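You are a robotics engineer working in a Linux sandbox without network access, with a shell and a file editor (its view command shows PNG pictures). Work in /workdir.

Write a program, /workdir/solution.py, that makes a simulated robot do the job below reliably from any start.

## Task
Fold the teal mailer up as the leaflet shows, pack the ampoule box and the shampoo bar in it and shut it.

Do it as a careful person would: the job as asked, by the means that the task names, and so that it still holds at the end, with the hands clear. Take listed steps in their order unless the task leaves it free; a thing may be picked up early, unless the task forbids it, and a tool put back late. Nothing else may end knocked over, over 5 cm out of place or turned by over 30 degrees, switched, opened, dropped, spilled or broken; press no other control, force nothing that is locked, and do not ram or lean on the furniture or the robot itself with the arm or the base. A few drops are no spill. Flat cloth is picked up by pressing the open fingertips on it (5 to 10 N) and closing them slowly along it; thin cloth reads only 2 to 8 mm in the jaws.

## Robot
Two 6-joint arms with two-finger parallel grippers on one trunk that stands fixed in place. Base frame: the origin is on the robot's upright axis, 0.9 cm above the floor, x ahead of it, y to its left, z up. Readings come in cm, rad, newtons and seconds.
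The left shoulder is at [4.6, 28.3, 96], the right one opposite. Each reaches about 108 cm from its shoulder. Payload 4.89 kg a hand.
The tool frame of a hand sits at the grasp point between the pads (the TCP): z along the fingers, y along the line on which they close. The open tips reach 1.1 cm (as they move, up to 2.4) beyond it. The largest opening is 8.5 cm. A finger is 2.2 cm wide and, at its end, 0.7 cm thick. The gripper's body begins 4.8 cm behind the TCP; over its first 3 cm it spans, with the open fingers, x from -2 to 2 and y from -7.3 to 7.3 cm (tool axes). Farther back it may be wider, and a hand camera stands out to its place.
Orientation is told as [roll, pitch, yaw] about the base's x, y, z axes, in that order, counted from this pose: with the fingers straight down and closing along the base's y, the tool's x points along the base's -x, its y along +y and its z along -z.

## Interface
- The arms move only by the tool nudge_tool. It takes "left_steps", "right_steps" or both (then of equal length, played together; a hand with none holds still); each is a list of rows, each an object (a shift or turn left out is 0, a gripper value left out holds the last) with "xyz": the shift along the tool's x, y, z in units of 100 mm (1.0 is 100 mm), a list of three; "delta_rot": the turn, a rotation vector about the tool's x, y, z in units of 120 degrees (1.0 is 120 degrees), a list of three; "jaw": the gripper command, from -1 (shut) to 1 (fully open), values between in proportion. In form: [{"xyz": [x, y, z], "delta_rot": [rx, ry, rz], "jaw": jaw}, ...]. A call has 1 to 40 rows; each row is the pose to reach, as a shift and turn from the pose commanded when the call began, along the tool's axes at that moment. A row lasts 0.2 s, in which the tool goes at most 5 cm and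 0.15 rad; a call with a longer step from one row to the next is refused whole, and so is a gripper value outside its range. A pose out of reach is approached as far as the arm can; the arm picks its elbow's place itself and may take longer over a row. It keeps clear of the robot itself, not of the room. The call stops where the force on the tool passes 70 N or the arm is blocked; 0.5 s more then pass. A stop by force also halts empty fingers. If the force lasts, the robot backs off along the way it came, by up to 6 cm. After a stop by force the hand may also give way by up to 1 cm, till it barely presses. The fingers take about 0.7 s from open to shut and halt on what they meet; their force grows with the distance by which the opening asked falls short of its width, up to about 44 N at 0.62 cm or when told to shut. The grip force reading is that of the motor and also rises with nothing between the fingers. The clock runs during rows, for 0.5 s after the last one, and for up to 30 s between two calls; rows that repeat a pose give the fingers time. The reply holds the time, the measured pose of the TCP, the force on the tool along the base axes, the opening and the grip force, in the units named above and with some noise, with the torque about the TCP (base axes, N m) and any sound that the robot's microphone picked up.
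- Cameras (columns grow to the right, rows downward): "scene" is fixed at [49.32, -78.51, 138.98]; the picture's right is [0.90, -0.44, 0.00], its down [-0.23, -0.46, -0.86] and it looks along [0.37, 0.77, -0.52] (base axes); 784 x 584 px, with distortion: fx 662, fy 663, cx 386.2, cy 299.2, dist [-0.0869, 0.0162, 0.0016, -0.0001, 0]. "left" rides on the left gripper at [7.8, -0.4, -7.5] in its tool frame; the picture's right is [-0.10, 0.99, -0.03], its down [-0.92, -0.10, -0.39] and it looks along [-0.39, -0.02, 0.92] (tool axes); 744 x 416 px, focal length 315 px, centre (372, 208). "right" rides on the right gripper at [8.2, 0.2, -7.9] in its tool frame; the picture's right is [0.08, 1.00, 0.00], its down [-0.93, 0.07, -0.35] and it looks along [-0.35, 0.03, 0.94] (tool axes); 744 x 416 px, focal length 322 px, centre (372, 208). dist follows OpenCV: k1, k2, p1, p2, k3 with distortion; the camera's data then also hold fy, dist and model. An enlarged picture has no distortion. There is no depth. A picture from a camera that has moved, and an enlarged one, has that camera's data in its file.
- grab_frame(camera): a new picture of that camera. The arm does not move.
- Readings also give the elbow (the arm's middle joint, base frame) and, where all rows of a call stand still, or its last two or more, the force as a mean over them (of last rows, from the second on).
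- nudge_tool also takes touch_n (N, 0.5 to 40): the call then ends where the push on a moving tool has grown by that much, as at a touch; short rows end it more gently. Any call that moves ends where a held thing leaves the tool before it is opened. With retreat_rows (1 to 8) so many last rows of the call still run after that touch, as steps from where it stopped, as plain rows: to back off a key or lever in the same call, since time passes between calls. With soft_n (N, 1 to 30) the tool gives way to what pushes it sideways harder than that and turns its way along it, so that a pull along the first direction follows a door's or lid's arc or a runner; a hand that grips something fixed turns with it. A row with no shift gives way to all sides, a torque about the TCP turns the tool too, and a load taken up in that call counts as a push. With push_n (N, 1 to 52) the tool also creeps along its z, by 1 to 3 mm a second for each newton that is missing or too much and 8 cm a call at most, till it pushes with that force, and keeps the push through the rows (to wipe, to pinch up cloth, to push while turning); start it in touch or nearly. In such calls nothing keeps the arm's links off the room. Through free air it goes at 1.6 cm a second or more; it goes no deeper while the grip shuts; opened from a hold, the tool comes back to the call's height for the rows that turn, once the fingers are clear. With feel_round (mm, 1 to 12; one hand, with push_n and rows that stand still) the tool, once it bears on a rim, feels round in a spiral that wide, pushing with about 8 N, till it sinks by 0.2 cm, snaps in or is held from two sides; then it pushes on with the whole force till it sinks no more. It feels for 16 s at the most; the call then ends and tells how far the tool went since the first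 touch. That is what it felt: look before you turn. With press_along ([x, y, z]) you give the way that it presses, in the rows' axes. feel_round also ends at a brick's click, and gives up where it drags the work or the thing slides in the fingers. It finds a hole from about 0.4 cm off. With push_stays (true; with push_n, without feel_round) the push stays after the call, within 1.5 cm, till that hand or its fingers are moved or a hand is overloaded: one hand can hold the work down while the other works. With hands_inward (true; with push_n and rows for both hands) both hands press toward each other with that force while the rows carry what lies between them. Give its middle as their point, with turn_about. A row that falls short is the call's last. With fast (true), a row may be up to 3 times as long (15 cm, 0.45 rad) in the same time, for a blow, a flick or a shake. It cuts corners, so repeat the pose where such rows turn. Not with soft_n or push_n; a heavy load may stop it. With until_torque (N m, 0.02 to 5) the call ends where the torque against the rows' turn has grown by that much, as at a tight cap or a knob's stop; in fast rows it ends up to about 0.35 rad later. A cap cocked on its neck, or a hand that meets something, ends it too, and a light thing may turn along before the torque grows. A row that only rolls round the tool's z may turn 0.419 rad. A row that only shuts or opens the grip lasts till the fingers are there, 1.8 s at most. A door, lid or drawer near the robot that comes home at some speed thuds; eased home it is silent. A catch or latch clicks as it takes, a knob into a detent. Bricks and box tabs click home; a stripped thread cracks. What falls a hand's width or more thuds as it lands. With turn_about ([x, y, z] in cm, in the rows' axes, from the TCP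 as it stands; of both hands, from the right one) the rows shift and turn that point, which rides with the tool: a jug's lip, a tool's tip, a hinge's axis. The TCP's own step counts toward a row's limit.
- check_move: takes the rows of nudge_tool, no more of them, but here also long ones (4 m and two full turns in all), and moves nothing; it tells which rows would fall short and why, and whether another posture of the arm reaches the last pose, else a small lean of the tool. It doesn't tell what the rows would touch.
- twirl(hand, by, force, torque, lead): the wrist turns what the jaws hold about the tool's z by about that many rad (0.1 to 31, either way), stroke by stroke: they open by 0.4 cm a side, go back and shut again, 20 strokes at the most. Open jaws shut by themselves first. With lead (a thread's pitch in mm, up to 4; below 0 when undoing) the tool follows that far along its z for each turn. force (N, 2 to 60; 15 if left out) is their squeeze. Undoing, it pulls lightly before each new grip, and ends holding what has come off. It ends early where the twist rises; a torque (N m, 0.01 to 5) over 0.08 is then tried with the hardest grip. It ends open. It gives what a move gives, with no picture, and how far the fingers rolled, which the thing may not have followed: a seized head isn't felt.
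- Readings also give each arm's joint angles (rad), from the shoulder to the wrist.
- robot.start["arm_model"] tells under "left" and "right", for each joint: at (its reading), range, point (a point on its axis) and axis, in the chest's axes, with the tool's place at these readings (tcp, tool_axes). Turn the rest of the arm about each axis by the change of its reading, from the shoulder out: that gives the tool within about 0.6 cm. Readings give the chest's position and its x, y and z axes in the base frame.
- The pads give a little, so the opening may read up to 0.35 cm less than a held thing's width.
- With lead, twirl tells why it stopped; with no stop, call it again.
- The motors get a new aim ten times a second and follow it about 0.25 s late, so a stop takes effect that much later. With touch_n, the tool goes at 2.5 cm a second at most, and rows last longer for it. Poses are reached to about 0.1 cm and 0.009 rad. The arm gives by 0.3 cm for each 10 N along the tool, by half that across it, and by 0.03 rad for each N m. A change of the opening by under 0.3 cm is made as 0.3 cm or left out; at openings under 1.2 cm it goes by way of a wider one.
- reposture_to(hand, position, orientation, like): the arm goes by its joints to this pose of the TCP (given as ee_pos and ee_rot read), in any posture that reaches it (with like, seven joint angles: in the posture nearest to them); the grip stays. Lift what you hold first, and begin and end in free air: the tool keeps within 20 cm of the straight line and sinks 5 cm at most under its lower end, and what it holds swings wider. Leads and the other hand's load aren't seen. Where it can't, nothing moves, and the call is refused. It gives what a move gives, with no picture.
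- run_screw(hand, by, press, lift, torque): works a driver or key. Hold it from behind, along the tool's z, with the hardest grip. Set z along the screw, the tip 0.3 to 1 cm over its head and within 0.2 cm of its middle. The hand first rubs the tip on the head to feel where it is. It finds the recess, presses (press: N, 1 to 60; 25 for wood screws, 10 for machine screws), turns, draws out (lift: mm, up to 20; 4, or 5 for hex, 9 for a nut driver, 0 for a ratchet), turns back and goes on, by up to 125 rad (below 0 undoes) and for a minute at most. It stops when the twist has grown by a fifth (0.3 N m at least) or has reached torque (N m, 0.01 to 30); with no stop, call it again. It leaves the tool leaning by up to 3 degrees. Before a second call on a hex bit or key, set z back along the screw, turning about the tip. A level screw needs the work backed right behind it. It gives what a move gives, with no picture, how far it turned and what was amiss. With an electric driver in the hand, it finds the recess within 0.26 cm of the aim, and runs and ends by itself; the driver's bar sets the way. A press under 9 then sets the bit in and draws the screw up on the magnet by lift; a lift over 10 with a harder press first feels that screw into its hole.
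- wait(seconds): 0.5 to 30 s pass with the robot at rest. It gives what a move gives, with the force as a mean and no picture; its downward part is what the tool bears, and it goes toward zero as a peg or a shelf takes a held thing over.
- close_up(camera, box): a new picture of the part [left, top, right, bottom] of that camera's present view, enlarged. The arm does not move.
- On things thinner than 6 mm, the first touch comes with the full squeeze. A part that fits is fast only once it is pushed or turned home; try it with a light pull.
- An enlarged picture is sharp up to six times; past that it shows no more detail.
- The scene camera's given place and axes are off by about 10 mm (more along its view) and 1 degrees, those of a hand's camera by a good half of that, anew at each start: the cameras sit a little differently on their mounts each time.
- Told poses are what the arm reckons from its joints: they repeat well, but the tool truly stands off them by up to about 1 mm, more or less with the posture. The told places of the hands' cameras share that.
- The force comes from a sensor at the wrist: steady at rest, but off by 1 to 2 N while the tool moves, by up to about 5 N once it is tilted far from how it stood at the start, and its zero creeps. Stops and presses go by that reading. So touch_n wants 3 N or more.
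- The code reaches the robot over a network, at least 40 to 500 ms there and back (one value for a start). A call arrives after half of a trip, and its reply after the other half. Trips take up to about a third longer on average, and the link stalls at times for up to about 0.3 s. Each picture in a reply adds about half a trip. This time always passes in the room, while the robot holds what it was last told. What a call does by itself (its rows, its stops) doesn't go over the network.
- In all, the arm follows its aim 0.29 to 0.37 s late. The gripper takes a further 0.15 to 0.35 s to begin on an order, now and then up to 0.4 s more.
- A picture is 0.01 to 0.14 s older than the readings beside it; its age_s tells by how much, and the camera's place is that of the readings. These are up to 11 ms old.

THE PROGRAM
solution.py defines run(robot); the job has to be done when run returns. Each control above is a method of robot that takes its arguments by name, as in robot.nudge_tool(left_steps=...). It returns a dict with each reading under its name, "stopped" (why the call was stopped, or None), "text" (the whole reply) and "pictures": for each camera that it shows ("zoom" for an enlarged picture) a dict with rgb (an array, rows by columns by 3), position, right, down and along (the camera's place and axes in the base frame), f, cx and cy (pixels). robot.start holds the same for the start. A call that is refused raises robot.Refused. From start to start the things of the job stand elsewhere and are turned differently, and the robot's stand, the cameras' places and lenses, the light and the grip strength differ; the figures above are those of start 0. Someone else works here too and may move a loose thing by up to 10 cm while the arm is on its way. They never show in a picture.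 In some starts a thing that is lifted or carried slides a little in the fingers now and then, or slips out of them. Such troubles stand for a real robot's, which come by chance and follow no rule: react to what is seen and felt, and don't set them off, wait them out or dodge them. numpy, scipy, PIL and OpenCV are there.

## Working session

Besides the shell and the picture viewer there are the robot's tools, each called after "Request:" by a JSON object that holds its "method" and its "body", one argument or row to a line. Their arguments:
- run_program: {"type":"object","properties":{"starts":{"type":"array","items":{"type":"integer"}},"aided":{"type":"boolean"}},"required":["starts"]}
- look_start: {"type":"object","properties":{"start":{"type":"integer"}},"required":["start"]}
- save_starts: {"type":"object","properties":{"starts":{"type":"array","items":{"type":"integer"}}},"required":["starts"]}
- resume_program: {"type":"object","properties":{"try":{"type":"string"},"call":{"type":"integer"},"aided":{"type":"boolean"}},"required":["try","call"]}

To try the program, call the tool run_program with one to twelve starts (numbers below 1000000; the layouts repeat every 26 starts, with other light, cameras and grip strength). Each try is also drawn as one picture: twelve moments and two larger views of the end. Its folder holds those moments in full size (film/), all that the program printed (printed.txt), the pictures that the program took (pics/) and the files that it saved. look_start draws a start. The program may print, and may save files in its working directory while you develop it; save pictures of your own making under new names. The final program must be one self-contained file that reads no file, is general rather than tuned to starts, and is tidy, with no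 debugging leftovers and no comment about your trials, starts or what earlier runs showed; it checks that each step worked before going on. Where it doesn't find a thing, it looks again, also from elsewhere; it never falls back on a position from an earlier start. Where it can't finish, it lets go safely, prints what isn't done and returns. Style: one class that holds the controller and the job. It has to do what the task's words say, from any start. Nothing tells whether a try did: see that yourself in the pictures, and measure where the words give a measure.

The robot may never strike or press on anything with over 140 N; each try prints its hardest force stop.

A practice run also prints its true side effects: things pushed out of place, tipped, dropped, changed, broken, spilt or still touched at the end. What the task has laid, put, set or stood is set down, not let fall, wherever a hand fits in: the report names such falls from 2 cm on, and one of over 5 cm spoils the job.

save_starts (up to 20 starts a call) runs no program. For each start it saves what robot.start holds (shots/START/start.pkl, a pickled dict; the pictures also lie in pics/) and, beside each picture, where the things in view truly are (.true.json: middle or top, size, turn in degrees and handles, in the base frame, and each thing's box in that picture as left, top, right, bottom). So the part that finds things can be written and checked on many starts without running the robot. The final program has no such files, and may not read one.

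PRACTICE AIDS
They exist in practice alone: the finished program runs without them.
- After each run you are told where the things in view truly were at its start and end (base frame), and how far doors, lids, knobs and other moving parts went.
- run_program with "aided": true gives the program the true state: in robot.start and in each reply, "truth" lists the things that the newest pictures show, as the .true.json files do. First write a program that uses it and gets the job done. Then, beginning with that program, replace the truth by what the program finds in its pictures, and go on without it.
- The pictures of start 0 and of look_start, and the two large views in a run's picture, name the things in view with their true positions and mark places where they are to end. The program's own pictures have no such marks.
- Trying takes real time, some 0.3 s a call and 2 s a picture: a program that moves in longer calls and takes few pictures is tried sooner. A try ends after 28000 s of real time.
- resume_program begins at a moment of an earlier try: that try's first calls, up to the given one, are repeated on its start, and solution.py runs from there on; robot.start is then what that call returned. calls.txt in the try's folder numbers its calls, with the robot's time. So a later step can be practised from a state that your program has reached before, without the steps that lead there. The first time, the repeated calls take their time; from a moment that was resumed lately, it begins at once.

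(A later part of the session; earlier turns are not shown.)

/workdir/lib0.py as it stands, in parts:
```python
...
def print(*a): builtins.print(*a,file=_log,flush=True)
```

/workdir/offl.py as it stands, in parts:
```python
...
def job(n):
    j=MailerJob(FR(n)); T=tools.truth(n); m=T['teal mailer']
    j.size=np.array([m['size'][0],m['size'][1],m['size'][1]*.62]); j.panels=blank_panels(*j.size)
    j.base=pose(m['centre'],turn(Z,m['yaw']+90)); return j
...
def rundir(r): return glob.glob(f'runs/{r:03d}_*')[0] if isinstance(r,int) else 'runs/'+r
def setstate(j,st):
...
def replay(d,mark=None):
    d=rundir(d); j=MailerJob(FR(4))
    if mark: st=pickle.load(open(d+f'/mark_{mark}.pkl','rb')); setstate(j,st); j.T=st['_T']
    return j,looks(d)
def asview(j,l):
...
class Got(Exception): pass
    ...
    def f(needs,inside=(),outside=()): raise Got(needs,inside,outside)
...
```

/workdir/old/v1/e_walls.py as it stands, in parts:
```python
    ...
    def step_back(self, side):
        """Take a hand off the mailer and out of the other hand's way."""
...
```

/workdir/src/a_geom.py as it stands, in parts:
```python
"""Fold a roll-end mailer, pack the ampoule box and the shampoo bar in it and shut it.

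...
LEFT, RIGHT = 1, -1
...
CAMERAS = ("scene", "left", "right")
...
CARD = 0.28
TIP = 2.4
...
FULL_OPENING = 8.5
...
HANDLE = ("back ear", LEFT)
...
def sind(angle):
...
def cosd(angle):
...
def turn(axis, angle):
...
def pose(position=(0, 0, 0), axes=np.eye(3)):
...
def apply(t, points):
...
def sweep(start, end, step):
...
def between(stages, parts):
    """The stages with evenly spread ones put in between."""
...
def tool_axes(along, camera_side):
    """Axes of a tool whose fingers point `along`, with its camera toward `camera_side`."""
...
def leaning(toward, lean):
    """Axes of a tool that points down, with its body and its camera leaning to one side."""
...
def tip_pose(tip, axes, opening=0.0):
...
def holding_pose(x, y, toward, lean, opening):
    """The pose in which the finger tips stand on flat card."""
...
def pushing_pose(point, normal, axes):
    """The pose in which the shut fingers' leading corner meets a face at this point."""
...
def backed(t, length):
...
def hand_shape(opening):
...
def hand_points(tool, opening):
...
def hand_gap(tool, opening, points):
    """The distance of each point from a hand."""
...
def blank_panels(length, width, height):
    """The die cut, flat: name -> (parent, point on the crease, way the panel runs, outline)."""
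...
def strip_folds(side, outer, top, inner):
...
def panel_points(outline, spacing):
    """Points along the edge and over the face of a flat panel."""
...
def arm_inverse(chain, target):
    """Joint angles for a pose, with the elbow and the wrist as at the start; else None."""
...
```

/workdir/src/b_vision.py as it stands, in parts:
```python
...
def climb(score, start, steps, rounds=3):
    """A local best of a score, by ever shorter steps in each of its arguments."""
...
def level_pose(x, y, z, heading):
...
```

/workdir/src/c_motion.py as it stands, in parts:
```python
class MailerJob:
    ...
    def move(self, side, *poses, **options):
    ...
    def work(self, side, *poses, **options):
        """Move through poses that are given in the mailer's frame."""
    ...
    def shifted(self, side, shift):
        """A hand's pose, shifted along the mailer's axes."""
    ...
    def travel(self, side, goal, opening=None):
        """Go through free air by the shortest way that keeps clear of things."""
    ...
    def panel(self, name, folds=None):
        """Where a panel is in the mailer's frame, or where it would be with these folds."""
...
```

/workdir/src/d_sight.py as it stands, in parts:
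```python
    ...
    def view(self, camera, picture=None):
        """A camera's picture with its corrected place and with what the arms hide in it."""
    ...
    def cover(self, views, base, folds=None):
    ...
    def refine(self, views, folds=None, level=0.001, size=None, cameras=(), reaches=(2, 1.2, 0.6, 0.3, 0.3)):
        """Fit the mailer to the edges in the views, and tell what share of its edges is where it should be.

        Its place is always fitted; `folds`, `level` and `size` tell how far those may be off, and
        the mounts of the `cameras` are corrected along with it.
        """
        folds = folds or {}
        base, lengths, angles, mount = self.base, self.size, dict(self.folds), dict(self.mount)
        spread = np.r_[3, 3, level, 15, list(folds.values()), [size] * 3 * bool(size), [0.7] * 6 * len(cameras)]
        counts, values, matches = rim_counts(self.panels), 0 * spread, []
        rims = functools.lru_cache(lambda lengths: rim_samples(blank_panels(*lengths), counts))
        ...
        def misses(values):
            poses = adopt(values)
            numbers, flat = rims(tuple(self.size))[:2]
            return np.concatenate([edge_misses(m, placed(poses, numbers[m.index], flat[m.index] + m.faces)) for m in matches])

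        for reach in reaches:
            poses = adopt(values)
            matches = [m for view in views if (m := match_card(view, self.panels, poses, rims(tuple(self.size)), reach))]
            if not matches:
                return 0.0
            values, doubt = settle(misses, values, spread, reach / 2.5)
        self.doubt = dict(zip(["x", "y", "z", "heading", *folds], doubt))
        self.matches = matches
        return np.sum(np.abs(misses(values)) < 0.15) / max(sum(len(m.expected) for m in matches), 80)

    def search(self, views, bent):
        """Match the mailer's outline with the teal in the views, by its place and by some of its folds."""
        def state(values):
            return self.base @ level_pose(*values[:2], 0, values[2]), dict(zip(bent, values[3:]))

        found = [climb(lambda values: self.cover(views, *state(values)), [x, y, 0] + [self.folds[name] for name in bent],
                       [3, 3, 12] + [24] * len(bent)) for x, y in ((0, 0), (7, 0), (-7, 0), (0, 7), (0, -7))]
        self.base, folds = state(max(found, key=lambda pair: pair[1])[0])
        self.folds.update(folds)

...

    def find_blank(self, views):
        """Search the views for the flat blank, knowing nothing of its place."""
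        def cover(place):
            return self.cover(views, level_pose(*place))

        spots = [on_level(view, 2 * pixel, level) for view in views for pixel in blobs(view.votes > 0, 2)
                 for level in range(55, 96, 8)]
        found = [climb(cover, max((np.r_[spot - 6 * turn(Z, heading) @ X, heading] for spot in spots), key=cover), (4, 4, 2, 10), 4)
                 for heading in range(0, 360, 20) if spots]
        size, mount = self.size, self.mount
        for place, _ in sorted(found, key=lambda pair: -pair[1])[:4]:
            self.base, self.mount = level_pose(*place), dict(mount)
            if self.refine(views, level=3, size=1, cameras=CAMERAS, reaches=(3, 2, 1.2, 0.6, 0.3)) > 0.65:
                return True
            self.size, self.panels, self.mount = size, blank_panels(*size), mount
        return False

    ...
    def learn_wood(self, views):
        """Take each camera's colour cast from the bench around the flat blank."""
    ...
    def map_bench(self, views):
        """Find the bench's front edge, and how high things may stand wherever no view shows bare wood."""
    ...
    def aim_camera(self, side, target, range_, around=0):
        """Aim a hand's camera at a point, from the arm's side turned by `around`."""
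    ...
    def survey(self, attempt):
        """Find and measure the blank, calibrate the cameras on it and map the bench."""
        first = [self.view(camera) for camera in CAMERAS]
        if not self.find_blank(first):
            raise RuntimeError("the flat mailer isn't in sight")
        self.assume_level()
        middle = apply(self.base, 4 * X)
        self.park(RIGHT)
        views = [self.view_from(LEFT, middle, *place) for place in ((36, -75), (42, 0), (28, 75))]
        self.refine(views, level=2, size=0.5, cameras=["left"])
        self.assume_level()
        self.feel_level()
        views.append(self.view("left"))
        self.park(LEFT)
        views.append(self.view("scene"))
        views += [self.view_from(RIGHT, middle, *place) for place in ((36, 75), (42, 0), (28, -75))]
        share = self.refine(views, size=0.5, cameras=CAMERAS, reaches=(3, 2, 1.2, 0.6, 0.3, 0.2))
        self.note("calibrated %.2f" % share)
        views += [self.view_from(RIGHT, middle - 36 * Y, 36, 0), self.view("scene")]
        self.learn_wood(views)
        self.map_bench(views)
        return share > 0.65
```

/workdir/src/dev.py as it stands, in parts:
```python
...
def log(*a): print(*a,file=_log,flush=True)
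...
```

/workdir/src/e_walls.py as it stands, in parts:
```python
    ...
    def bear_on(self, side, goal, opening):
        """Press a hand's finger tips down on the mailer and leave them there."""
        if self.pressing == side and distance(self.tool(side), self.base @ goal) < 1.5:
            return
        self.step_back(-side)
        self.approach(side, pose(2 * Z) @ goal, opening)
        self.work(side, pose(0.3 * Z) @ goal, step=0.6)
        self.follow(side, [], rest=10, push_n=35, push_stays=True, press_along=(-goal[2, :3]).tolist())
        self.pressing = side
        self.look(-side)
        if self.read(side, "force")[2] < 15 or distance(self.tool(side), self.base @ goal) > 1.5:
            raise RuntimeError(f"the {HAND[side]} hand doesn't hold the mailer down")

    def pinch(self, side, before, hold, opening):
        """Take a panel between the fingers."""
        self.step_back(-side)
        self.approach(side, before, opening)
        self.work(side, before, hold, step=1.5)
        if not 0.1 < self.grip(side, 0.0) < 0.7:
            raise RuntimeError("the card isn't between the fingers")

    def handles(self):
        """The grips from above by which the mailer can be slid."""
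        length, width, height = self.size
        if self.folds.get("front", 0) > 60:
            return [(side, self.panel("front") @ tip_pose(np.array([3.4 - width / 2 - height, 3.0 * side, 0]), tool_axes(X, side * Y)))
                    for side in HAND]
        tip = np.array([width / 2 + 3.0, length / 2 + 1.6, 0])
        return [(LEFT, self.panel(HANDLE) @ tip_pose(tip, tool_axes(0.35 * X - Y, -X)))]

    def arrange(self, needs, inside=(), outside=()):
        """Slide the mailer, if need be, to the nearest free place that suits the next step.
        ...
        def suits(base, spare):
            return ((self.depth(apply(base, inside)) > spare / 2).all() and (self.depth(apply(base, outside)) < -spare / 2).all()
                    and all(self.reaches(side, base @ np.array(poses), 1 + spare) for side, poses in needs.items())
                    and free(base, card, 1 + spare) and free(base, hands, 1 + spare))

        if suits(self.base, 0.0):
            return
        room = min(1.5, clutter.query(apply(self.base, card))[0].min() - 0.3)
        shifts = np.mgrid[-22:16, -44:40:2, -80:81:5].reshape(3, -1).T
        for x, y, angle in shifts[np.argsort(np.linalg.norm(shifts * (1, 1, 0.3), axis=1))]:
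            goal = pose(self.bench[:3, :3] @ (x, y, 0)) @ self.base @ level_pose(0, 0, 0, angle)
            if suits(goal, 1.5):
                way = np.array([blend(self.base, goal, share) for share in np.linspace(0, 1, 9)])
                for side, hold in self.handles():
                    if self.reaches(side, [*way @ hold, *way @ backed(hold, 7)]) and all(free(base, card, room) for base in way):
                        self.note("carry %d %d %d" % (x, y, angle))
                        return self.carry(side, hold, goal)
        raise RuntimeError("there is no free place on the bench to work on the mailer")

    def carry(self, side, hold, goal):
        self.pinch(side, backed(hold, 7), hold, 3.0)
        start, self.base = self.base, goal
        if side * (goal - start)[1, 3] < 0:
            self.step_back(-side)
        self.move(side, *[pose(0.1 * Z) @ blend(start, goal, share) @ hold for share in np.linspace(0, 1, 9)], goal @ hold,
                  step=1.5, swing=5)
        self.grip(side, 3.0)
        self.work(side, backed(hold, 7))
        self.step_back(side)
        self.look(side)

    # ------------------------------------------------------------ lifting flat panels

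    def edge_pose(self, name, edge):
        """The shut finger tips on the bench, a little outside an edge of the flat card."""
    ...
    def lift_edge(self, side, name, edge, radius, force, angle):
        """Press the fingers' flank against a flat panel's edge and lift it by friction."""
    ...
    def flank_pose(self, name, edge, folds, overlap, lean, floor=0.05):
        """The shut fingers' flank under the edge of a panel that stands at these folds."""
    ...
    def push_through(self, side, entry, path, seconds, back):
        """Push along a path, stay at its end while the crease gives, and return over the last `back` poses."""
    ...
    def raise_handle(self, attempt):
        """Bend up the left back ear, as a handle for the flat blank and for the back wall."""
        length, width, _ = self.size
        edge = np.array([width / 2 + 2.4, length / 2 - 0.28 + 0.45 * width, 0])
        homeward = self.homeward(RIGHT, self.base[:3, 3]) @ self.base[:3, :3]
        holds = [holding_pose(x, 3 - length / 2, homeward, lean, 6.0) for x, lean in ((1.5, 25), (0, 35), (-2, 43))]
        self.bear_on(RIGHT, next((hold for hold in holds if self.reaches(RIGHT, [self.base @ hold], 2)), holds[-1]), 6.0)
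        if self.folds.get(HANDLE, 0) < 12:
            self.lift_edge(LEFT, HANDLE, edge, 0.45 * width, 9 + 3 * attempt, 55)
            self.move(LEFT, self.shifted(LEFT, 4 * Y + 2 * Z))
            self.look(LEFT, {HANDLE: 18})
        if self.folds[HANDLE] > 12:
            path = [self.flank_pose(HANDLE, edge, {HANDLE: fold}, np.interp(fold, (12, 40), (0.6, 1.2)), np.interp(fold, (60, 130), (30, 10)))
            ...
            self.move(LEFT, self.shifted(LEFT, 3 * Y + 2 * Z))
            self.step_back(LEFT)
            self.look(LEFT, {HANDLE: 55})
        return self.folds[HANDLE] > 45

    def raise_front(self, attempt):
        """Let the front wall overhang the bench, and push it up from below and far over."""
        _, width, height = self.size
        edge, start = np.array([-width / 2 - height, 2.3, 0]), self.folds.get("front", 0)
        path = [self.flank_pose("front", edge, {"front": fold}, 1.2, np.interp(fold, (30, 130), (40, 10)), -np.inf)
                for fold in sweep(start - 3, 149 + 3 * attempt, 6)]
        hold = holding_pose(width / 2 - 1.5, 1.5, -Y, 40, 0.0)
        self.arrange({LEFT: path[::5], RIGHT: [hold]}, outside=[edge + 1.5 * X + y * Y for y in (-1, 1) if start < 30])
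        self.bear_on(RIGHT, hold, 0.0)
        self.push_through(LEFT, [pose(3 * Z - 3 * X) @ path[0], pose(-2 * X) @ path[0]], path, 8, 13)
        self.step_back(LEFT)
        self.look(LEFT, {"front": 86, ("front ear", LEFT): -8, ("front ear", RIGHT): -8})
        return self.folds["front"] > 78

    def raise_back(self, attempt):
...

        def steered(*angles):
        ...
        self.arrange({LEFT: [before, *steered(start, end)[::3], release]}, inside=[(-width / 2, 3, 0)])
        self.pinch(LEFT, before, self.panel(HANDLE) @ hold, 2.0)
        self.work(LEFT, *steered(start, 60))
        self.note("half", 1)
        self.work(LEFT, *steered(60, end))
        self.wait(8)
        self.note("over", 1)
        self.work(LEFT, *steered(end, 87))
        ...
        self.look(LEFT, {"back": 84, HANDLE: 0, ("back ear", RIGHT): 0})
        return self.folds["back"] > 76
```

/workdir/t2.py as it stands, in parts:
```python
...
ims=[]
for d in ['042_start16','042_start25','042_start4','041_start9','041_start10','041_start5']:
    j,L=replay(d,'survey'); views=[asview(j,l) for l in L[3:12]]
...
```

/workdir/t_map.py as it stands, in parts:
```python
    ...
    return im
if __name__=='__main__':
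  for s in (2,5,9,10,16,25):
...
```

View /workdir/view/m.png

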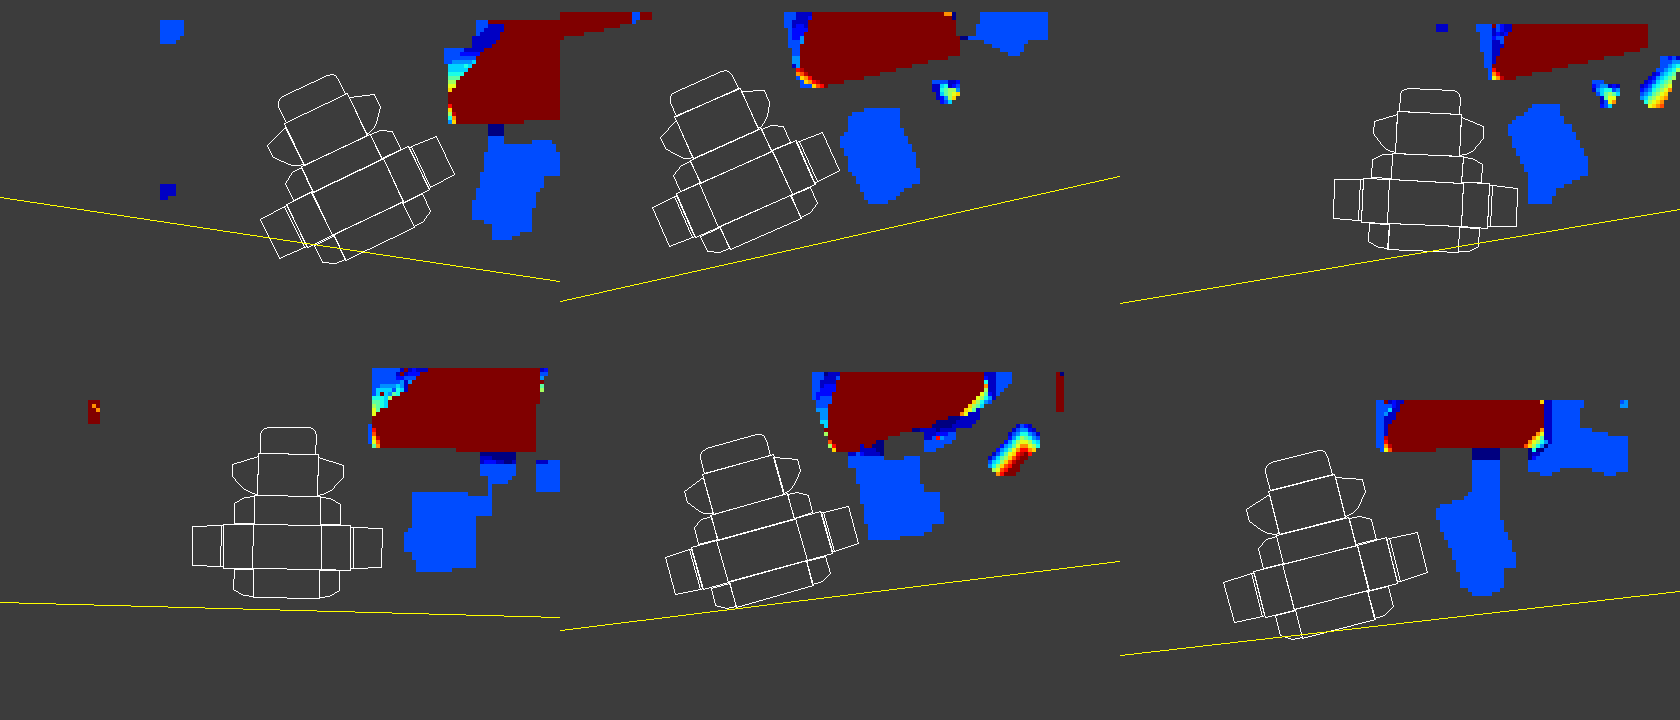

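```bash
cd /workdir && cat > t3.py <<'E'
from offl import *
j,L=replay('042_start25','handle')
home=turn(Z,-35)@-Y
res=[]
S=[]
for size in ((17.1,10.4,7.5),(20.4,10.7,6.6)):
    j.size=np.array(size); j.panels=blank_panels(*size)
    S.append((size,np.vstack([apply(j.panel(n,{'front':f,('front ear',-1):min(0,(130-f)*1.6)}),panel_points(j.panels[n][3],.5)) for f in range(70,150,4) for n in ('front',('front ear',-1))])))
for inset in (1.2,3,6,10):
  for az in (-20,0,20):
    for lean in (20,30,40):
      for roll in (-60,-40,-20,0,20,40,60):
        g=[]
        for (l,w,h),P in S:
            t=holding_pose(w/2-1.2,inset-l/2,turn(Z,az)@-Y,lean,0)@pose(axes=turn(Z,roll))
            g.append(hand_gap(t,0,P).min()-CARD/2)
        res.append((round(apply(t,-25*Z)@home,1),round(min(g),1),inset,az,lean,roll,round(hand_points(t,0)[:,2][hand_shape(0)[:,2]<-3].min(),1)))
for r in sorted([r for r in res if r[1]>-.1],reverse=True)[:14]: print(*r)
print([tuple(map(float,r)) for r in res if r[3]==0 and r[5]==0])
E
python3 t3.py
```

```text
22.0 0.0 1.2 -20 40 60 2.9
19.4 1.3 1.2 0 40 -60 2.9
19.4 0.9 1.2 0 40 60 2.9
19.4 0.9 1.2 0 40 -40 3.1
19.4 0.5 1.2 0 40 40 3.1
19.4 0.4 1.2 0 40 0 2.5
19.4 0.3 1.2 0 40 20 2.8
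19.4 0.2 1.2 0 40 -20 2.8
17.9 0.5 3 0 40 -60 2.9
17.9 0.3 3 0 40 60 2.9
17.9 0.2 3 0 40 40 3.1
17.9 0.1 3 0 40 -40 3.1
17.9 -0.0 3 0 40 20 2.8
16.2 1.0 1.2 0 30 -60 3.8
[(12.7, 0.3, 1.2, 0.0, 20.0, 0.0, 5.1), (16.2, 0.3, 1.2, 0.0, 30.0, 0.0, 4.7), (19.4, 0.4, 1.2, 0.0, 40.0, 0.0, 2.5), (11.2, 0.0, 3.0, 0.0, 20.0, 0.0, 5.1), (14.7, -0.0, 3.0, 0.0, 30.0, 0.0, 4.7), (17.9, -0.4, 3.0, 0.0, 40.0, 0.0, 2.5), (8.7, -0.1, 6.0, 0.0, 20.0, 0.0, 5.1), (12.3, -0.3, 6.0, 0.0, 30.0, 0.0, 4.7), (15.5, -0.6, 6.0, 0.0, 40.0, 0.0, 2.5), (5.5, -0.0, 10.0, 0.0, 20.0, 0.0, 5.1), (9.0, -0.3, 10.0, 0.0, 30.0, 0.0, 4.7), (12.2, -0.6, 10.0, 0.0, 40.0, 0.0, 2.5)]
```

```bash
cd /workdir && python3 - <<'E'
p='src/e_walls.py'; s=open(p).read()
s=s.replace('''    # ------------------------------------------------------------ lifting flat panels
''','''    def prepare(self, side, poses, hold, opening, outside=()):
        """Put the mailer where this hand can take the poses, and hold it down with the other one."""
        tips = [apply(hold, (0, way * (opening / 2 + 1), TIP)) - 1.5 * side * Y for way in (-1, 1)]
        self.arrange({side: poses, -side: [hold, pose(6 * Z) @ hold]}, tips, outside)
        self.bear_on(-side, hold, opening)

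    def strip_hold(self, side):
        """The pose and the opening for holding the mailer by a flat side strip."""
        length, _, height = self.size
        return holding_pose(0, side * (length / 2 + height - 1.2), side * Y, 35, 6.5), 6.5

    def box_hold(self, side):
        """The pose and the opening for holding it by a finished side wall's rim, or else by its bottom."""
        length, _, height = self.size
        if self.folds.get(("outer", side), 0) < 80:
            return holding_pose(-0.4, side * (length / 2 - 3.6), side * Y, 8, 0.0), 0.0
        axes = leaning(side * Y, 30)
        return tip_pose((-1.7, side * (length / 2 + 0.1), height + 0.1) + 0.45 * axes[:, 0], axes, 4.0), 4.0

    # ------------------------------------------------------------ lifting flat panels
''')
s=s.replace("9 + 3 * attempt, 55)","12 + 3 * attempt, 55)").replace("self.look(LEFT, {HANDLE: 18})","self.look(LEFT, {HANDLE: 25})").replace("{HANDLE: 55})","{HANDLE: 62})")
s=s.replace('''        _, width, height = self.size
        edge, start = np.array([-width / 2 - height, 2.3, 0])''','''        length, width, height = self.size
        edge, start = np.array([-width / 2 - height, 2.2 - length / 2, 0])''')
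a=s.index("        hold = holding_pose(width / 2 - 1.5"); b=s.index("        self.push_through(LEFT, [pose(3 * Z - 3 * X)")
s=s[:a]+'''        self.prepare(LEFT, path[::5], holding_pose(width / 2 - 1.4, 1.6 - length / 2, -Y, 38, 0.0), 0.0,
                     outside=[edge + 1.5 * X + y * Y for y in (-1, 1) if start < 30])
'''+s[b:]
s=s.replace('''path, 8, 13)
        self.step_back(LEFT)
''','''path, 8, 13)
        self.step_back(LEFT)
        self.step_back(RIGHT)
''').replace('return self.folds["front"] > 78','return 78 < self.folds["front"] < 100').replace('return self.folds["back"] > 76','return 70 < self.folds["back"] < 100')
s=s.replace('''        self.work(LEFT, *steered(start, 60))
        self.note("half", 1)
        self.work(LEFT, *steered(60, end))
''','''        self.work(LEFT, *steered(start, end))
''').replace('self.note("over", 1)','self.note("over")')
s+='''
    # ------------------------------------------------------------ the ears

    def ear_push_pose(self, wall, side, fold, gap=0.0):
        length, width, _ = self.size
        end = -1 if wall == "front" else 1
        run, normal = np.array([-end * sind(fold), side * cosd(fold), 0]), np.array([end * cosd(fold), side * sind(fold), 0])
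        if wall == "front":
            lever, axes = 0.45 * width - 1.7, tool_axes(-Z - 0.55 * side * Y - 0.12 * normal, -X)
        else:
            lever, axes = 0.45 * width - 1.2, leaning(normal if fold > 90 else side * Y, np.interp(fold, (90, 155), (40, 20)))
        point = (end * width / 2, side * (length / 2 - 0.33), 1.3) + lever * run
        return pushing_pose(point + normal * (CARD / 2 + gap), normal, axes)

    def turn_ear(self, wall, side, attempt):
        """Push an ear almost flat against its wall, so that it springs back to a right angle."""
        ear = wall + " ear", side
        first = self.ear_push_pose(wall, side, self.folds[ear], 1.2)
        path = [self.ear_push_pose(wall, side, fold) for fold in sweep(self.folds[ear], 162 + 3 * attempt, 8)]
        entry = [pose(8 * Z + 5 * side * Y) @ first, pose(2 * side * Y) @ first, first]
        self.prepare(side, entry + path[::-4], *self.strip_hold(-side))
        self.push_through(side, entry, path, 5, 10)
        self.move(side, self.shifted(side, 4 * side * Y), self.shifted(side, 8 * side * Y + 6 * Z))
        self.look(side, {ear: 90, wall: self.folds[wall]})
        return self.folds[ear] > 78

    def square_wall(self, wall, side, attempt):
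        """Push a wall that leans outward a little past upright."""
        length, width, height = self.size
        if self.folds[wall] > 85:
            return True
        if wall == "front":
            name, spot, axes = wall, (2.2 - width / 2 - height, side * (length / 2 - 1.6)), tool_axes(0.45 * X - 0.84 * side * Y - Z, -X)
        else:
            name, spot, axes = ("wing", side), (1.1 * width + height, side * (length / 2 + height - 3.6)), leaning(side * Y, 55)
        places = [self.panel(name, {wall: fold}) for fold in sweep(self.folds[wall] - 13, 95 + 2 * attempt, 5)]
        path = [pushing_pose(apply(place, (*spot, -CARD / 2)), -place[:3, 2], axes) for place in places]
        beside = pose(6 * side * Y + 2 * Z) @ path[0]
        self.prepare(side, [beside, path[0], path[-1]], *self.strip_hold(-side))
        self.push_through(side, [beside], path, 3, len(path))
        self.work(side, beside)
        self.look(side, {wall: 85})
        return self.folds[wall] > 82 - 2 * attempt
'''
open(p,'w').write(s)

p='src/d_sight.py'; s=open(p).read()
s=s.replace('''and tell what share of its edges is where it should be.
''','''and tell what share of its edges is where it should be:
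        of all of them, and of those of the panel that fits worst.
''').replace('''                return 0.0
''','''                return 0.0, 0.0
''').replace('''        return np.sum(np.abs(misses(values)) < 0.15) / max(sum(len(m.expected) for m in matches), 80)
''','''        numbers = np.concatenate([rims(tuple(self.size))[0][m.index] for m in matches])
        met = np.bincount(numbers, np.abs(misses(values)) < 0.18, len(self.panels))
        expected = sum(np.bincount(m.expected, minlength=len(self.panels)) for m in matches)
        return met.sum() / max(expected.sum(), 80), ((met + 8) / (expected + 8)).min()
''').replace("reaches=(3, 2, 1.2, 0.6, 0.3)) > 0.65","reaches=(3, 2, 1.2, 0.6, 0.3))[0] > 0.65").replace("        share = self.refine(views, size=0.5","        share, _ = self.refine(views, size=0.5")
a=s.index('    def search('); b=s.index('    def find_blank')
s=s[:a]+'''    def search(self, views):
        """Match the mailer's outline with the teal in the views, by its place and its folds."""
        def state(values):
            return self.base @ level_pose(*values[:2], 0, values[2]), dict(zip(self.folds, values[3:] + list(self.folds.values())))

        def score(values):
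            return self.cover(views, *state(values)) - 0.15 * np.abs(values[3:]).sum()

        unbent = np.zeros(len(self.folds))
        places = [climb(lambda place: score(np.r_[place, unbent]), (x, y, 0), (3, 3, 12))
                  for x, y in ((0, 0), (7, 0), (-7, 0), (0, 7), (0, -7))]
        place, _ = max(places, key=lambda pair: pair[1])
        self.base, self.folds = state(climb(score, np.r_[place, unbent], np.r_[1, 1, 4, unbent + 40], 4)[0])

    def look(self, side, bent=None):
        """Measure the mailer's place and folds; `bent` holds a guess for each crease that was just worked.

        If the cameras can't make it out, this hand looks from elsewhere.
        """
        bent = bent or {}
        base, folds = self.base, {**self.folds, **bent}
        for around in (None, 0, 60 * side):
            if around is not None:
                self.aim_camera(side, apply(base, 4 * Z), 38, around)
            views, fits = [self.view(camera) for camera in CAMERAS], []
            for doubt in (3, 10):
                self.base, self.folds = base, dict(folds)
                if fits:
                    self.search(views)
                share, worst = self.refine(views, {name: 25 if name in bent else doubt for name in folds})
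                self.note("look %.2f %.2f" % (share, worst))
                if share > 0.7 and worst > 0.45:
                    return
                fits.append((share - 0.03 * len(fits), self.base, self.folds))
            share, self.base, self.folds = max(fits, key=lambda fit: fit[0])
            if share > 0.55:
                return
            self.base, self.folds = base, dict(folds)
        raise RuntimeError("the mailer can't be made out")

'''+s[b:]
open(p,'w').write(s)
E
cat > src/f_sides.py <<'E'

    # ------------------------------------------------------------ the side walls

    def strip_edge(self, side):
        length, _, height = self.size
        return np.array([-0.4, side * (length / 2 + 2 * height + 0.44), 0])

    def roll_pose(self, side, outer, top, inner, inside, outside):
        """The pose and opening that put one finger tip on the inner wall and one on the outer, so far from their rim."""
        length, _, height = self.size
        folds = strip_folds(side, outer, top, inner)
        on_inner = apply(self.panel(("inner", side), folds), (-0.5, side * (length / 2 + height + 0.68 + inside), -CARD / 2))
        on_outer = apply(self.panel(("outer", side), folds), (-0.5, side * (length / 2 + height - outside), -CARD / 2))
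        chord = on_outer - on_inner
        opening = np.linalg.norm(chord)
        axes = turn(X, -side * min(50, np.degrees(np.arctan2(-chord[2], side * chord[1])))) @ tool_axes(0.1 * X - Z, -X)
        return tip_pose(on_inner + side * axes[:, 1] * opening / 2, axes, opening), opening

    def seat_pose(self, side, gap, rise=0.0, lean=0.0):
        """The fingers astride the double wall, pitched so that the palm's edge is just over its rim."""
        length, _, height = self.size
        tip = np.array([2.0, side * (length / 2 + CARD / 2 - gap / 2), height - 4.6 + rise])
        return tip_pose(tip, turn(X, -side * lean) @ tool_axes(0.53 * X - Z, -X))

    def raise_side(self, side, force):
        """Lift a side strip by its edge and push its outer wall up against the ears."""
        inner, edge = ("inner", side), self.strip_edge(side)
        stages = [(2, 60, 0.4, 10), (12, 58, 1.4, 25), (35, 52, 2.0, 25), (60, 48, 2.4, 22), (92, 45, 2.6, 15)]
        path = [self.flank_pose(inner, edge, strip_folds(side, outer, roll / 2, roll / 2), overlap, lean)
                for outer, roll, overlap, lean in between(stages, 3)]
        if apply(self.panel(inner), edge)[2] < 2:
            self.lift_edge(side, inner, edge, self.size[2], force, 58)
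        else:
            path[0] = self.flank_pose(inner, edge, {}, 1.2, 30)
            self.travel(side, self.base @ pose(2 * side * Y) @ path[0], opening=0.0)
        self.work(side, *path, step=1.2, rest=10)
        self.note("raised")
        self.work(side, *path[:5:-1], pose(3 * side * Y + Z) @ path[5])
        self.look(side, strip_folds(side, 48, 15, 10))

    def roll_side(self, side):
        """Roll the inner wall over the ears, between the open finger tips."""
        stages = [(25, 15, 10, 4.0, 2.0), (50, 30, 20, 3.8, 2.0), (75, 50, 25, 3.6, 2.0), (91, 62, 28, 3.2, 2.2),
                  (91, 80, 40, 3.0, 2.8), (90, 85, 65, 4.6, 4.4)]
        curled = (self.folds["top", side] + self.folds["inner", side]) / 2 - 5
        for number, stage in enumerate(np.maximum(between(stages, 2), (0, curled, curled, 0, 0))):
            goal, opening = self.roll_pose(side, *stage)
            if number == 0:
                self.travel(side, self.base @ goal, opening=opening)
            else:
                self.work(side, goal, opening=opening, step=0.8, rest=1)
        self.note("rolled")

    def seat_side(self, side):
        """Pinch the double wall together and press its rim with the palm; True if the tabs click."""
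        clicked = False
        for opening, rise, lean in ((3.2, 0, -2), (2.2, 0, 0), (1.3, 0.1, 5), (0, 0.2, 9), (0, 0.3, 12), (0, 0.2, 5), (0, 0, 0)):
            goal = self.seat_pose(side, max(self.opening(side) - 0.5, opening, 0.95), rise, lean)
            self.work(side, goal, opening=opening, step=0.5, swing=3, rest=4)
            clicked |= "click" in self.reading["text"]
        self.note("pinched %.2f" % self.opening(side))
        if self.opening(side) < 1.5:
            self.follow(side, [], rest=20, push_n=48, press_along=(-goal[2, :3]).tolist())
            clicked |= "click" in self.reading["text"]
        self.note("seated %s %s" % (clicked, apply(np.linalg.inv(self.base) @ self.tool(side), TIP * Z).round(2)))
        self.move(side, self.shifted(side, 0.8 * Z), step=0.4, opening=3.0 if clicked else 6.0, rest=3)
        self.move(side, backed(self.aim[side], 8))
        return clicked

    def fold_side(self, side, attempt):
        """Stand a side's outer wall up, roll the inner wall over and lock its tabs in the bottom."""
        outer, seat = ("outer", side), self.seat_pose(side, 1.0)
        poses = [self.edge_pose(outer, self.strip_edge(side)), self.roll_pose(side, 25, 15, 10, 4.0, 2.0)[0],
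                 self.roll_pose(side, 90, 85, 65, 4.6, 4.4)[0], seat, backed(seat, 8)]
        self.prepare(side, poses, *self.box_hold(-side), inside=[(-3, side * self.size[0] / 2, 0)])
        if self.folds.get(outer, 0) < 30:
            self.raise_side(side, 13 + 2 * attempt)
        if self.folds[outer] < 30:
            return False
        self.roll_side(side)
        folds = strip_folds(side, 90, 90, 90) if self.seat_side(side) else strip_folds(side, 52, 50, 50)
        self.folds.update(folds)
        self.step_back(side)
        self.look(side, {name: folds.get(name, self.folds[name]) for name in (outer, "front", "back")})
        return self.folds[outer] > 84
E
sed -i 's/def prepare(self, side, poses, hold, opening, outside=()):/def prepare(self, side, poses, hold, opening, inside=(), outside=()):/; s/\[hold, pose(6 \* Z) @ hold\]}, tips, outside)/[hold, pose(6 * Z) @ hold]}, [*tips, *inside], outside)/' src/e_walls.py
cat > src/g_lid.py <<'E'

    # ------------------------------------------------------------ the lid

    def footprint(self):
        length, width, _ = self.size
        return [(x * (width / 2 + 1.2), y * (length / 2 + 1.2), 0) for x in (-1, 1) for y in (-1, 1)]

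    def wing_push_pose(self, side, fold, gap=0.0):
        length, width, height = self.size
        place = self.panel(("wing", side), {("wing", side): fold})
        point = apply(place, (1.07 * width + height, side * (length / 2 + height - 3.4), -CARD / 2 - gap))
        swing = turn(Z, side * np.interp(fold, (0, 60, 165), (-20, 10, 60)))
        return pushing_pose(point, -place[:3, 2], swing @ tool_axes(-Z - side * Y, -X))

    def fold_wing(self, side, attempt):
        """Push a wing almost flat on the lid, so that it springs back to a right angle."""
        wing = "wing", side
        start = self.folds.get(wing, 0)
        first = self.wing_push_pose(side, start, 1.5)
        path = [self.wing_push_pose(side, fold) for fold in sweep(start, 168 + 4 * attempt, 8)]
        self.prepare(side, [first, *path[::-4]], *self.box_hold(-side), inside=self.footprint())
        self.push_through(side, [backed(first, 4), first], path, 5, 13)
        self.move(side, backed(self.aim[side], 3))
        self.folds[wing] = 90
        self.step_back(side)
        self.look(side, {wing: 90, "lid": self.folds["lid"]})
        return self.folds[wing] > 83

    def crease_flap(self, side, attempt):
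        """Take the flap from above and bend it forward while the lid leans back, out of the packing's way."""
        _, width, height = self.size
        hold = tip_pose(np.array([1.5 * width + 2 * height - 4.2, side * 1.5, 0]), tool_axes(-X, side * Y))
        stages = [(self.folds["lid"], self.folds["flap"]), (-30, 62), (-60 - 5 * attempt, 125), (-31, 72)]
        path = [self.panel("flap", {"lid": lid, "flap": flap}) @ hold for lid, flap in between(stages, 8)]
        before, release = backed(path[0], 6), backed(path[-1], 6)
        self.prepare(side, [before, *path[::4], release], *self.box_hold(-side), inside=self.footprint())
        self.pinch(side, before, path[0], 4.0)
        self.work(side, *path[:17], step=1.5, swing=5)
        self.wait(5)
        self.note("bent")
        self.work(side, *path[17:], step=1.5, swing=5)
        self.folds.update(lid=-31, flap=72)
        self.grip(side, 3.0)
        self.work(side, release)
        self.step_back(side)
        self.look(side, {"lid": -31, "flap": 72})
        return self.folds["flap"] > 55 and self.folds["lid"] < -22

    def wedge_pose(self, side, lid, flap, on_lid, tilt, opening=None):
        """The pose and opening that put one finger tip on the lid and, unless the opening is given, the other on the flap."""
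        _, width, height = self.size
        lid, flap = (self.panel(name, {"lid": lid, "flap": flap}) for name in ("lid", "flap"))
        crease = np.array([1.5 * width + height - 0.35, side * 2.5, -CARD / 2])
        back, across = apply(lid, crease - on_lid * X), turn(Y, -tilt) @ -X
        depth = (back - apply(flap, crease)) @ flap[:3, 2]
        opening = opening or depth / max(-across @ flap[:3, 2], depth / FULL_OPENING)
        return tip_pose(back + across * opening / 2, tool_axes(np.cross(across, Y), side * Y), opening), opening

    def shut_lid(self, side, attempt):
        """Swing the lid down with one finger while the other steers the flap inside the front wall, and press it home."""
        swing = [(min(self.folds["lid"] - 10, 30), 60, 1.2, -12), (44, 45, 1.5, -12), (45, 52, 1.8, -12), (45, 80, 2.8, -5),
                 (46, 105, 3.8, 2), (48, 120, 4.2, 8), (60, 116, 4.2, 15), (66, 105, 4.2, 16)]
        press = [(68, 12, 5.3), (70, 8, 6.0), (74, 4, 6.5), (80, 0, 6.5), (87, 0, 6.5)]
        stages = [self.wedge_pose(side, *stage) for stage in [*between(swing[:2], 4)[:-1], *between(swing[1:], 2)]]
        stages += [self.wedge_pose(side, lid, 90, 3.8, tilt, opening) for lid, tilt, opening in press]
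        self.prepare(side, [goal for goal, _ in stages[::3]], *self.box_hold(-side), inside=self.footprint())
        self.travel(side, self.base @ backed(stages[0][0], 3), opening=stages[0][1])
        for goal, opening in stages:
            self.work(side, goal, opening=opening, step=0.8, swing=4, rest=1)
            self.note("wedge")
            if self.read(side, "force")[2] > 25:
                break
        else:
            self.follow(side, [], rest=25, push_n=14 + 4 * attempt)
        self.note("pressed")
        self.move(side, backed(self.aim[side], 5), step=0.5)
        self.folds.update(lid=90, flap=90)
        self.step_back(side)
        self.step_back(-side)
        self.wait(4)
        self.look(side, {"lid": 90})
        return self.folds["lid"] + self.folds["back"] > 176 and self.folds["flap"] > 80
E
python3 - <<'E'
p='/workdir/src/e_walls.py'; s=open(p).read()
s=s.replace('''        """Take a panel between the fingers."""
        self.step_back(-side)
''','''        """Take a panel between the fingers."""
''').replace('''        self.pinch(side, backed(hold, 7), hold, 3.0)
''','''        self.step_back(-side)
        self.pinch(side, backed(hold, 7), hold, 3.0)
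''').replace('''        self.pinch(LEFT, before, self''','''        self.step_back(RIGHT)
        self.pinch(LEFT, before, self''')
open(p,'w').write(s)
E
cat > x1.py <<'E'
def main(j):
    S=[('survey',[(j.survey,)]),('handle',[(j.raise_handle,)]),('front',[(j.raise_front,)]),('back',[(j.raise_back,)]),
       ('ears',[(j.turn_ear,w,s) for s in (LEFT,RIGHT) for w in ('back','front')]),('square',[(j.square_wall,w,RIGHT) for w in ('front','back')]),
       ('rside',[(j.fold_side,RIGHT)]),('lside',[(j.fold_side,LEFT)]),('wings',[(j.fold_wing,LEFT),(j.fold_wing,RIGHT)]),('flap',[(j.crease_flap,LEFT)]),
       *([('ampoule',[(j.pack,'ampoule box')]),('shampoo',[(j.pack,'shampoo bar')])] if hasattr(j,'pack') else []),('shut',[(j.shut_lid,LEFT)])]
    names=[n for n,_ in S]
    for n,steps in S[names.index(j.stage)+1 if hasattr(j,'stage') else 0:]:
        for st in steps: j.do(*st)
        if n=='survey' and j.robot.T: log(j.size,j.robot.T['teal mailer']['size'])
        j.stage=n; j.mark(n)
E
cat > dry.py <<'E'
"""kinematic dry run from a survey mark: python3 dry.py dir..."""
from offl import *
import sys,time,traceback
class Dry(MailerJob):
    def __init__(s,d,mark='survey'):
        setstate(s,pickle.load(open(rundir(d)+f'/mark_{mark}.pkl','rb'))); s.op={1:0.,-1:8.5}; s.reading={'text':'click'}; s.msgs=[]; s.rows=0; s.stage=mark
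    def tool(s,side): return s.aim[side]
    def opening(s,side): return s.op[side]
    def read(s,side,n): return np.array([0,0,20.])
    def grip(s,side,o): s.op[side]=o; return max(o,.3)
    def wait(s,t): pass
    def mark(s,n): pass
    def look(s,side,bent=None): s.folds.update(bent or {})
    def touch(s,side,shift,force=0): s.aim[side]=s.shifted(side,shift*.45); return True
    def note(s,t,p=0):
        if t.startswith(('carry','travel')): s.msgs.append(t)
    def follow(s,side,poses,step=3,swing=8,opening=None,**o):
        if s.pressing==side: s.pressing=None
        if opening is not None: s.op[side]=opening
        for t in poses:
            q0,q=arm_inverse(s.chain[side],s.aim[side]),arm_inverse(s.chain[side],t)
            m='UNREACH' if q is None else 'JUMP' if q0 is not None and np.abs(q-q0).max()>1.5 else None
            if m:
                m+=':'+[f.name for f in traceback.extract_stack() if f.name not in('follow','move','work')][-1]
                if m not in s.msgs[-1:]: s.msgs.append(m)
            s.aim[side]=t
        return True
    def do(s,step,*a):
        n=len(s.msgs); t=time.time()
        try: step(*a,0)
        finally:
            if len(s.msgs)>n or sys.exc_info()[0]: s.msgs.insert(n,f'\n   {step.__name__}{a if a else ""} {time.time()-t:.0f}s')
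exec(open('x1.py').read())
if __name__=='__main__':
  for d in sys.argv[1:]:
    j=Dry(d)
    if d[:3] in('041','042'):
        k,L=replay(d,'survey'); views=[asview(k,l) for l in L[3:12]]; k.learn_wood(views); k.map_bench(views); j.bench,j.clutter=k.bench,k.clutter; j.pressing=None
    try: main(j)
    except RuntimeError as e: j.msgs.append('EXC '+str(e)+' '+'<'.join(f.name for f in traceback.extract_tb(e.__traceback__)[:1:-1]))
    print(d,' | '.join(j.msgs),flush=True)
E
python3 build.py x1.py; (python3 dry.py 042_start4 042_start25 041_start9 > /tmp/a.txt 2>&1 &  python3 dry.py 042_start2 042_start16 041_start10 >/tmp/b.txt 2>&1; wait; cat /tmp/a.txt /tmp/b.txt)
```

```text
042_start4 
   raise_front 1s | carry -1 0 -5 | 
   raise_back 1s | carry -3 2 20 | 
   turn_ear('back', 1) 1s | carry -1 0 -10 | 
   turn_ear('back', -1) 1s | carry 0 4 5 | 
   fold_wing(1,) 1s | carry 1 0 0
042_start25 
   raise_front 1s | carry -7 -2 -30 | 
   raise_back 1s | carry -2 2 30 | 
   turn_ear('back', 1) 1s | carry -1 2 -15 | 
   turn_ear('back', -1) 1s | carry -3 -6 -30 | 
   fold_side(-1,) 1s | carry 4 -2 5 | 
   fold_side(1,) 1s | carry 2 0 5 | 
   fold_wing(1,) 1s | carry 0 0 15 | 
   fold_wing(-1,) 1s | carry 3 -2 -20
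041_start9 
   raise_front 1s | carry -5 0 -5 | 
   raise_back 1s | carry -3 0 20 | 
   turn_ear('back', -1) 0s | carry 1 0 -5 | 
   fold_wing(-1,) 1s | carry 0 0 -10
042_start2 
   raise_front 1s | carry -7 0 -20 | 
   square_wall('back', -1) 1s | carry -1 0 -5 | 
   fold_wing(-1,) 1s | carry 3 0 -15
042_start16 
   raise_front 1s | carry -7 0 -15 | 
   raise_back 0s | carry 2 0 10 | 
   turn_ear('back', -1) 1s | carry 2 0 -10 | 
   square_wall('back', -1) 1s | carry -1 2 -5 | 
   fold_wing(1,) 1s | carry 1 0 -5 | 
   crease_flap(1,) 2s | carry -2 22 -10
041_start10 
   raise_front 1s | carry -4 -2 -20 | 
   raise_back 1s | carry -2 2 30 | 
   turn_ear('back', 1) 1s | carry -1 0 -15 | 
   turn_ear('back', -1) 1s | carry -1 -4 -25 | 
   fold_side(-1,) 1s | carry 1 0 5 | 
   fold_side(1,) 1s | carry 2 0 5 | 
   fold_wing(1,) 1s | carry 0 0 5 | 
   fold_wing(-1,) 1s | carry 3 0 -15
```

```bash
cd /workdir && python3 - <<'E'
p='src/e_walls.py'; s=open(p).read()
s=s.replace('''        shifts = np.mgrid[-22:16, -44:40:2, -80:81:5].reshape(3, -1).T
        for x, y, angle in shifts[np.argsort(np.linalg.norm(shifts * (1, 1, 0.3), axis=1))]:
''','''        shifts = np.mgrid[-22:16, -40:40:2, -70:71:5].reshape(3, -1).T
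        effort = np.linalg.norm(shifts * (1, 1, 0.3), axis=1)
        for number in np.argsort(np.r_[effort, effort + 8]):
            (x, y, angle), spare = shifts[number % len(shifts)], 4.0 if number < len(shifts) else 1.5
''').replace("if suits(goal, 1.5):","if suits(goal, spare):")
open(p,'w').write(s)
E
python3 build.py x1.py
```

```text
(no output)
```

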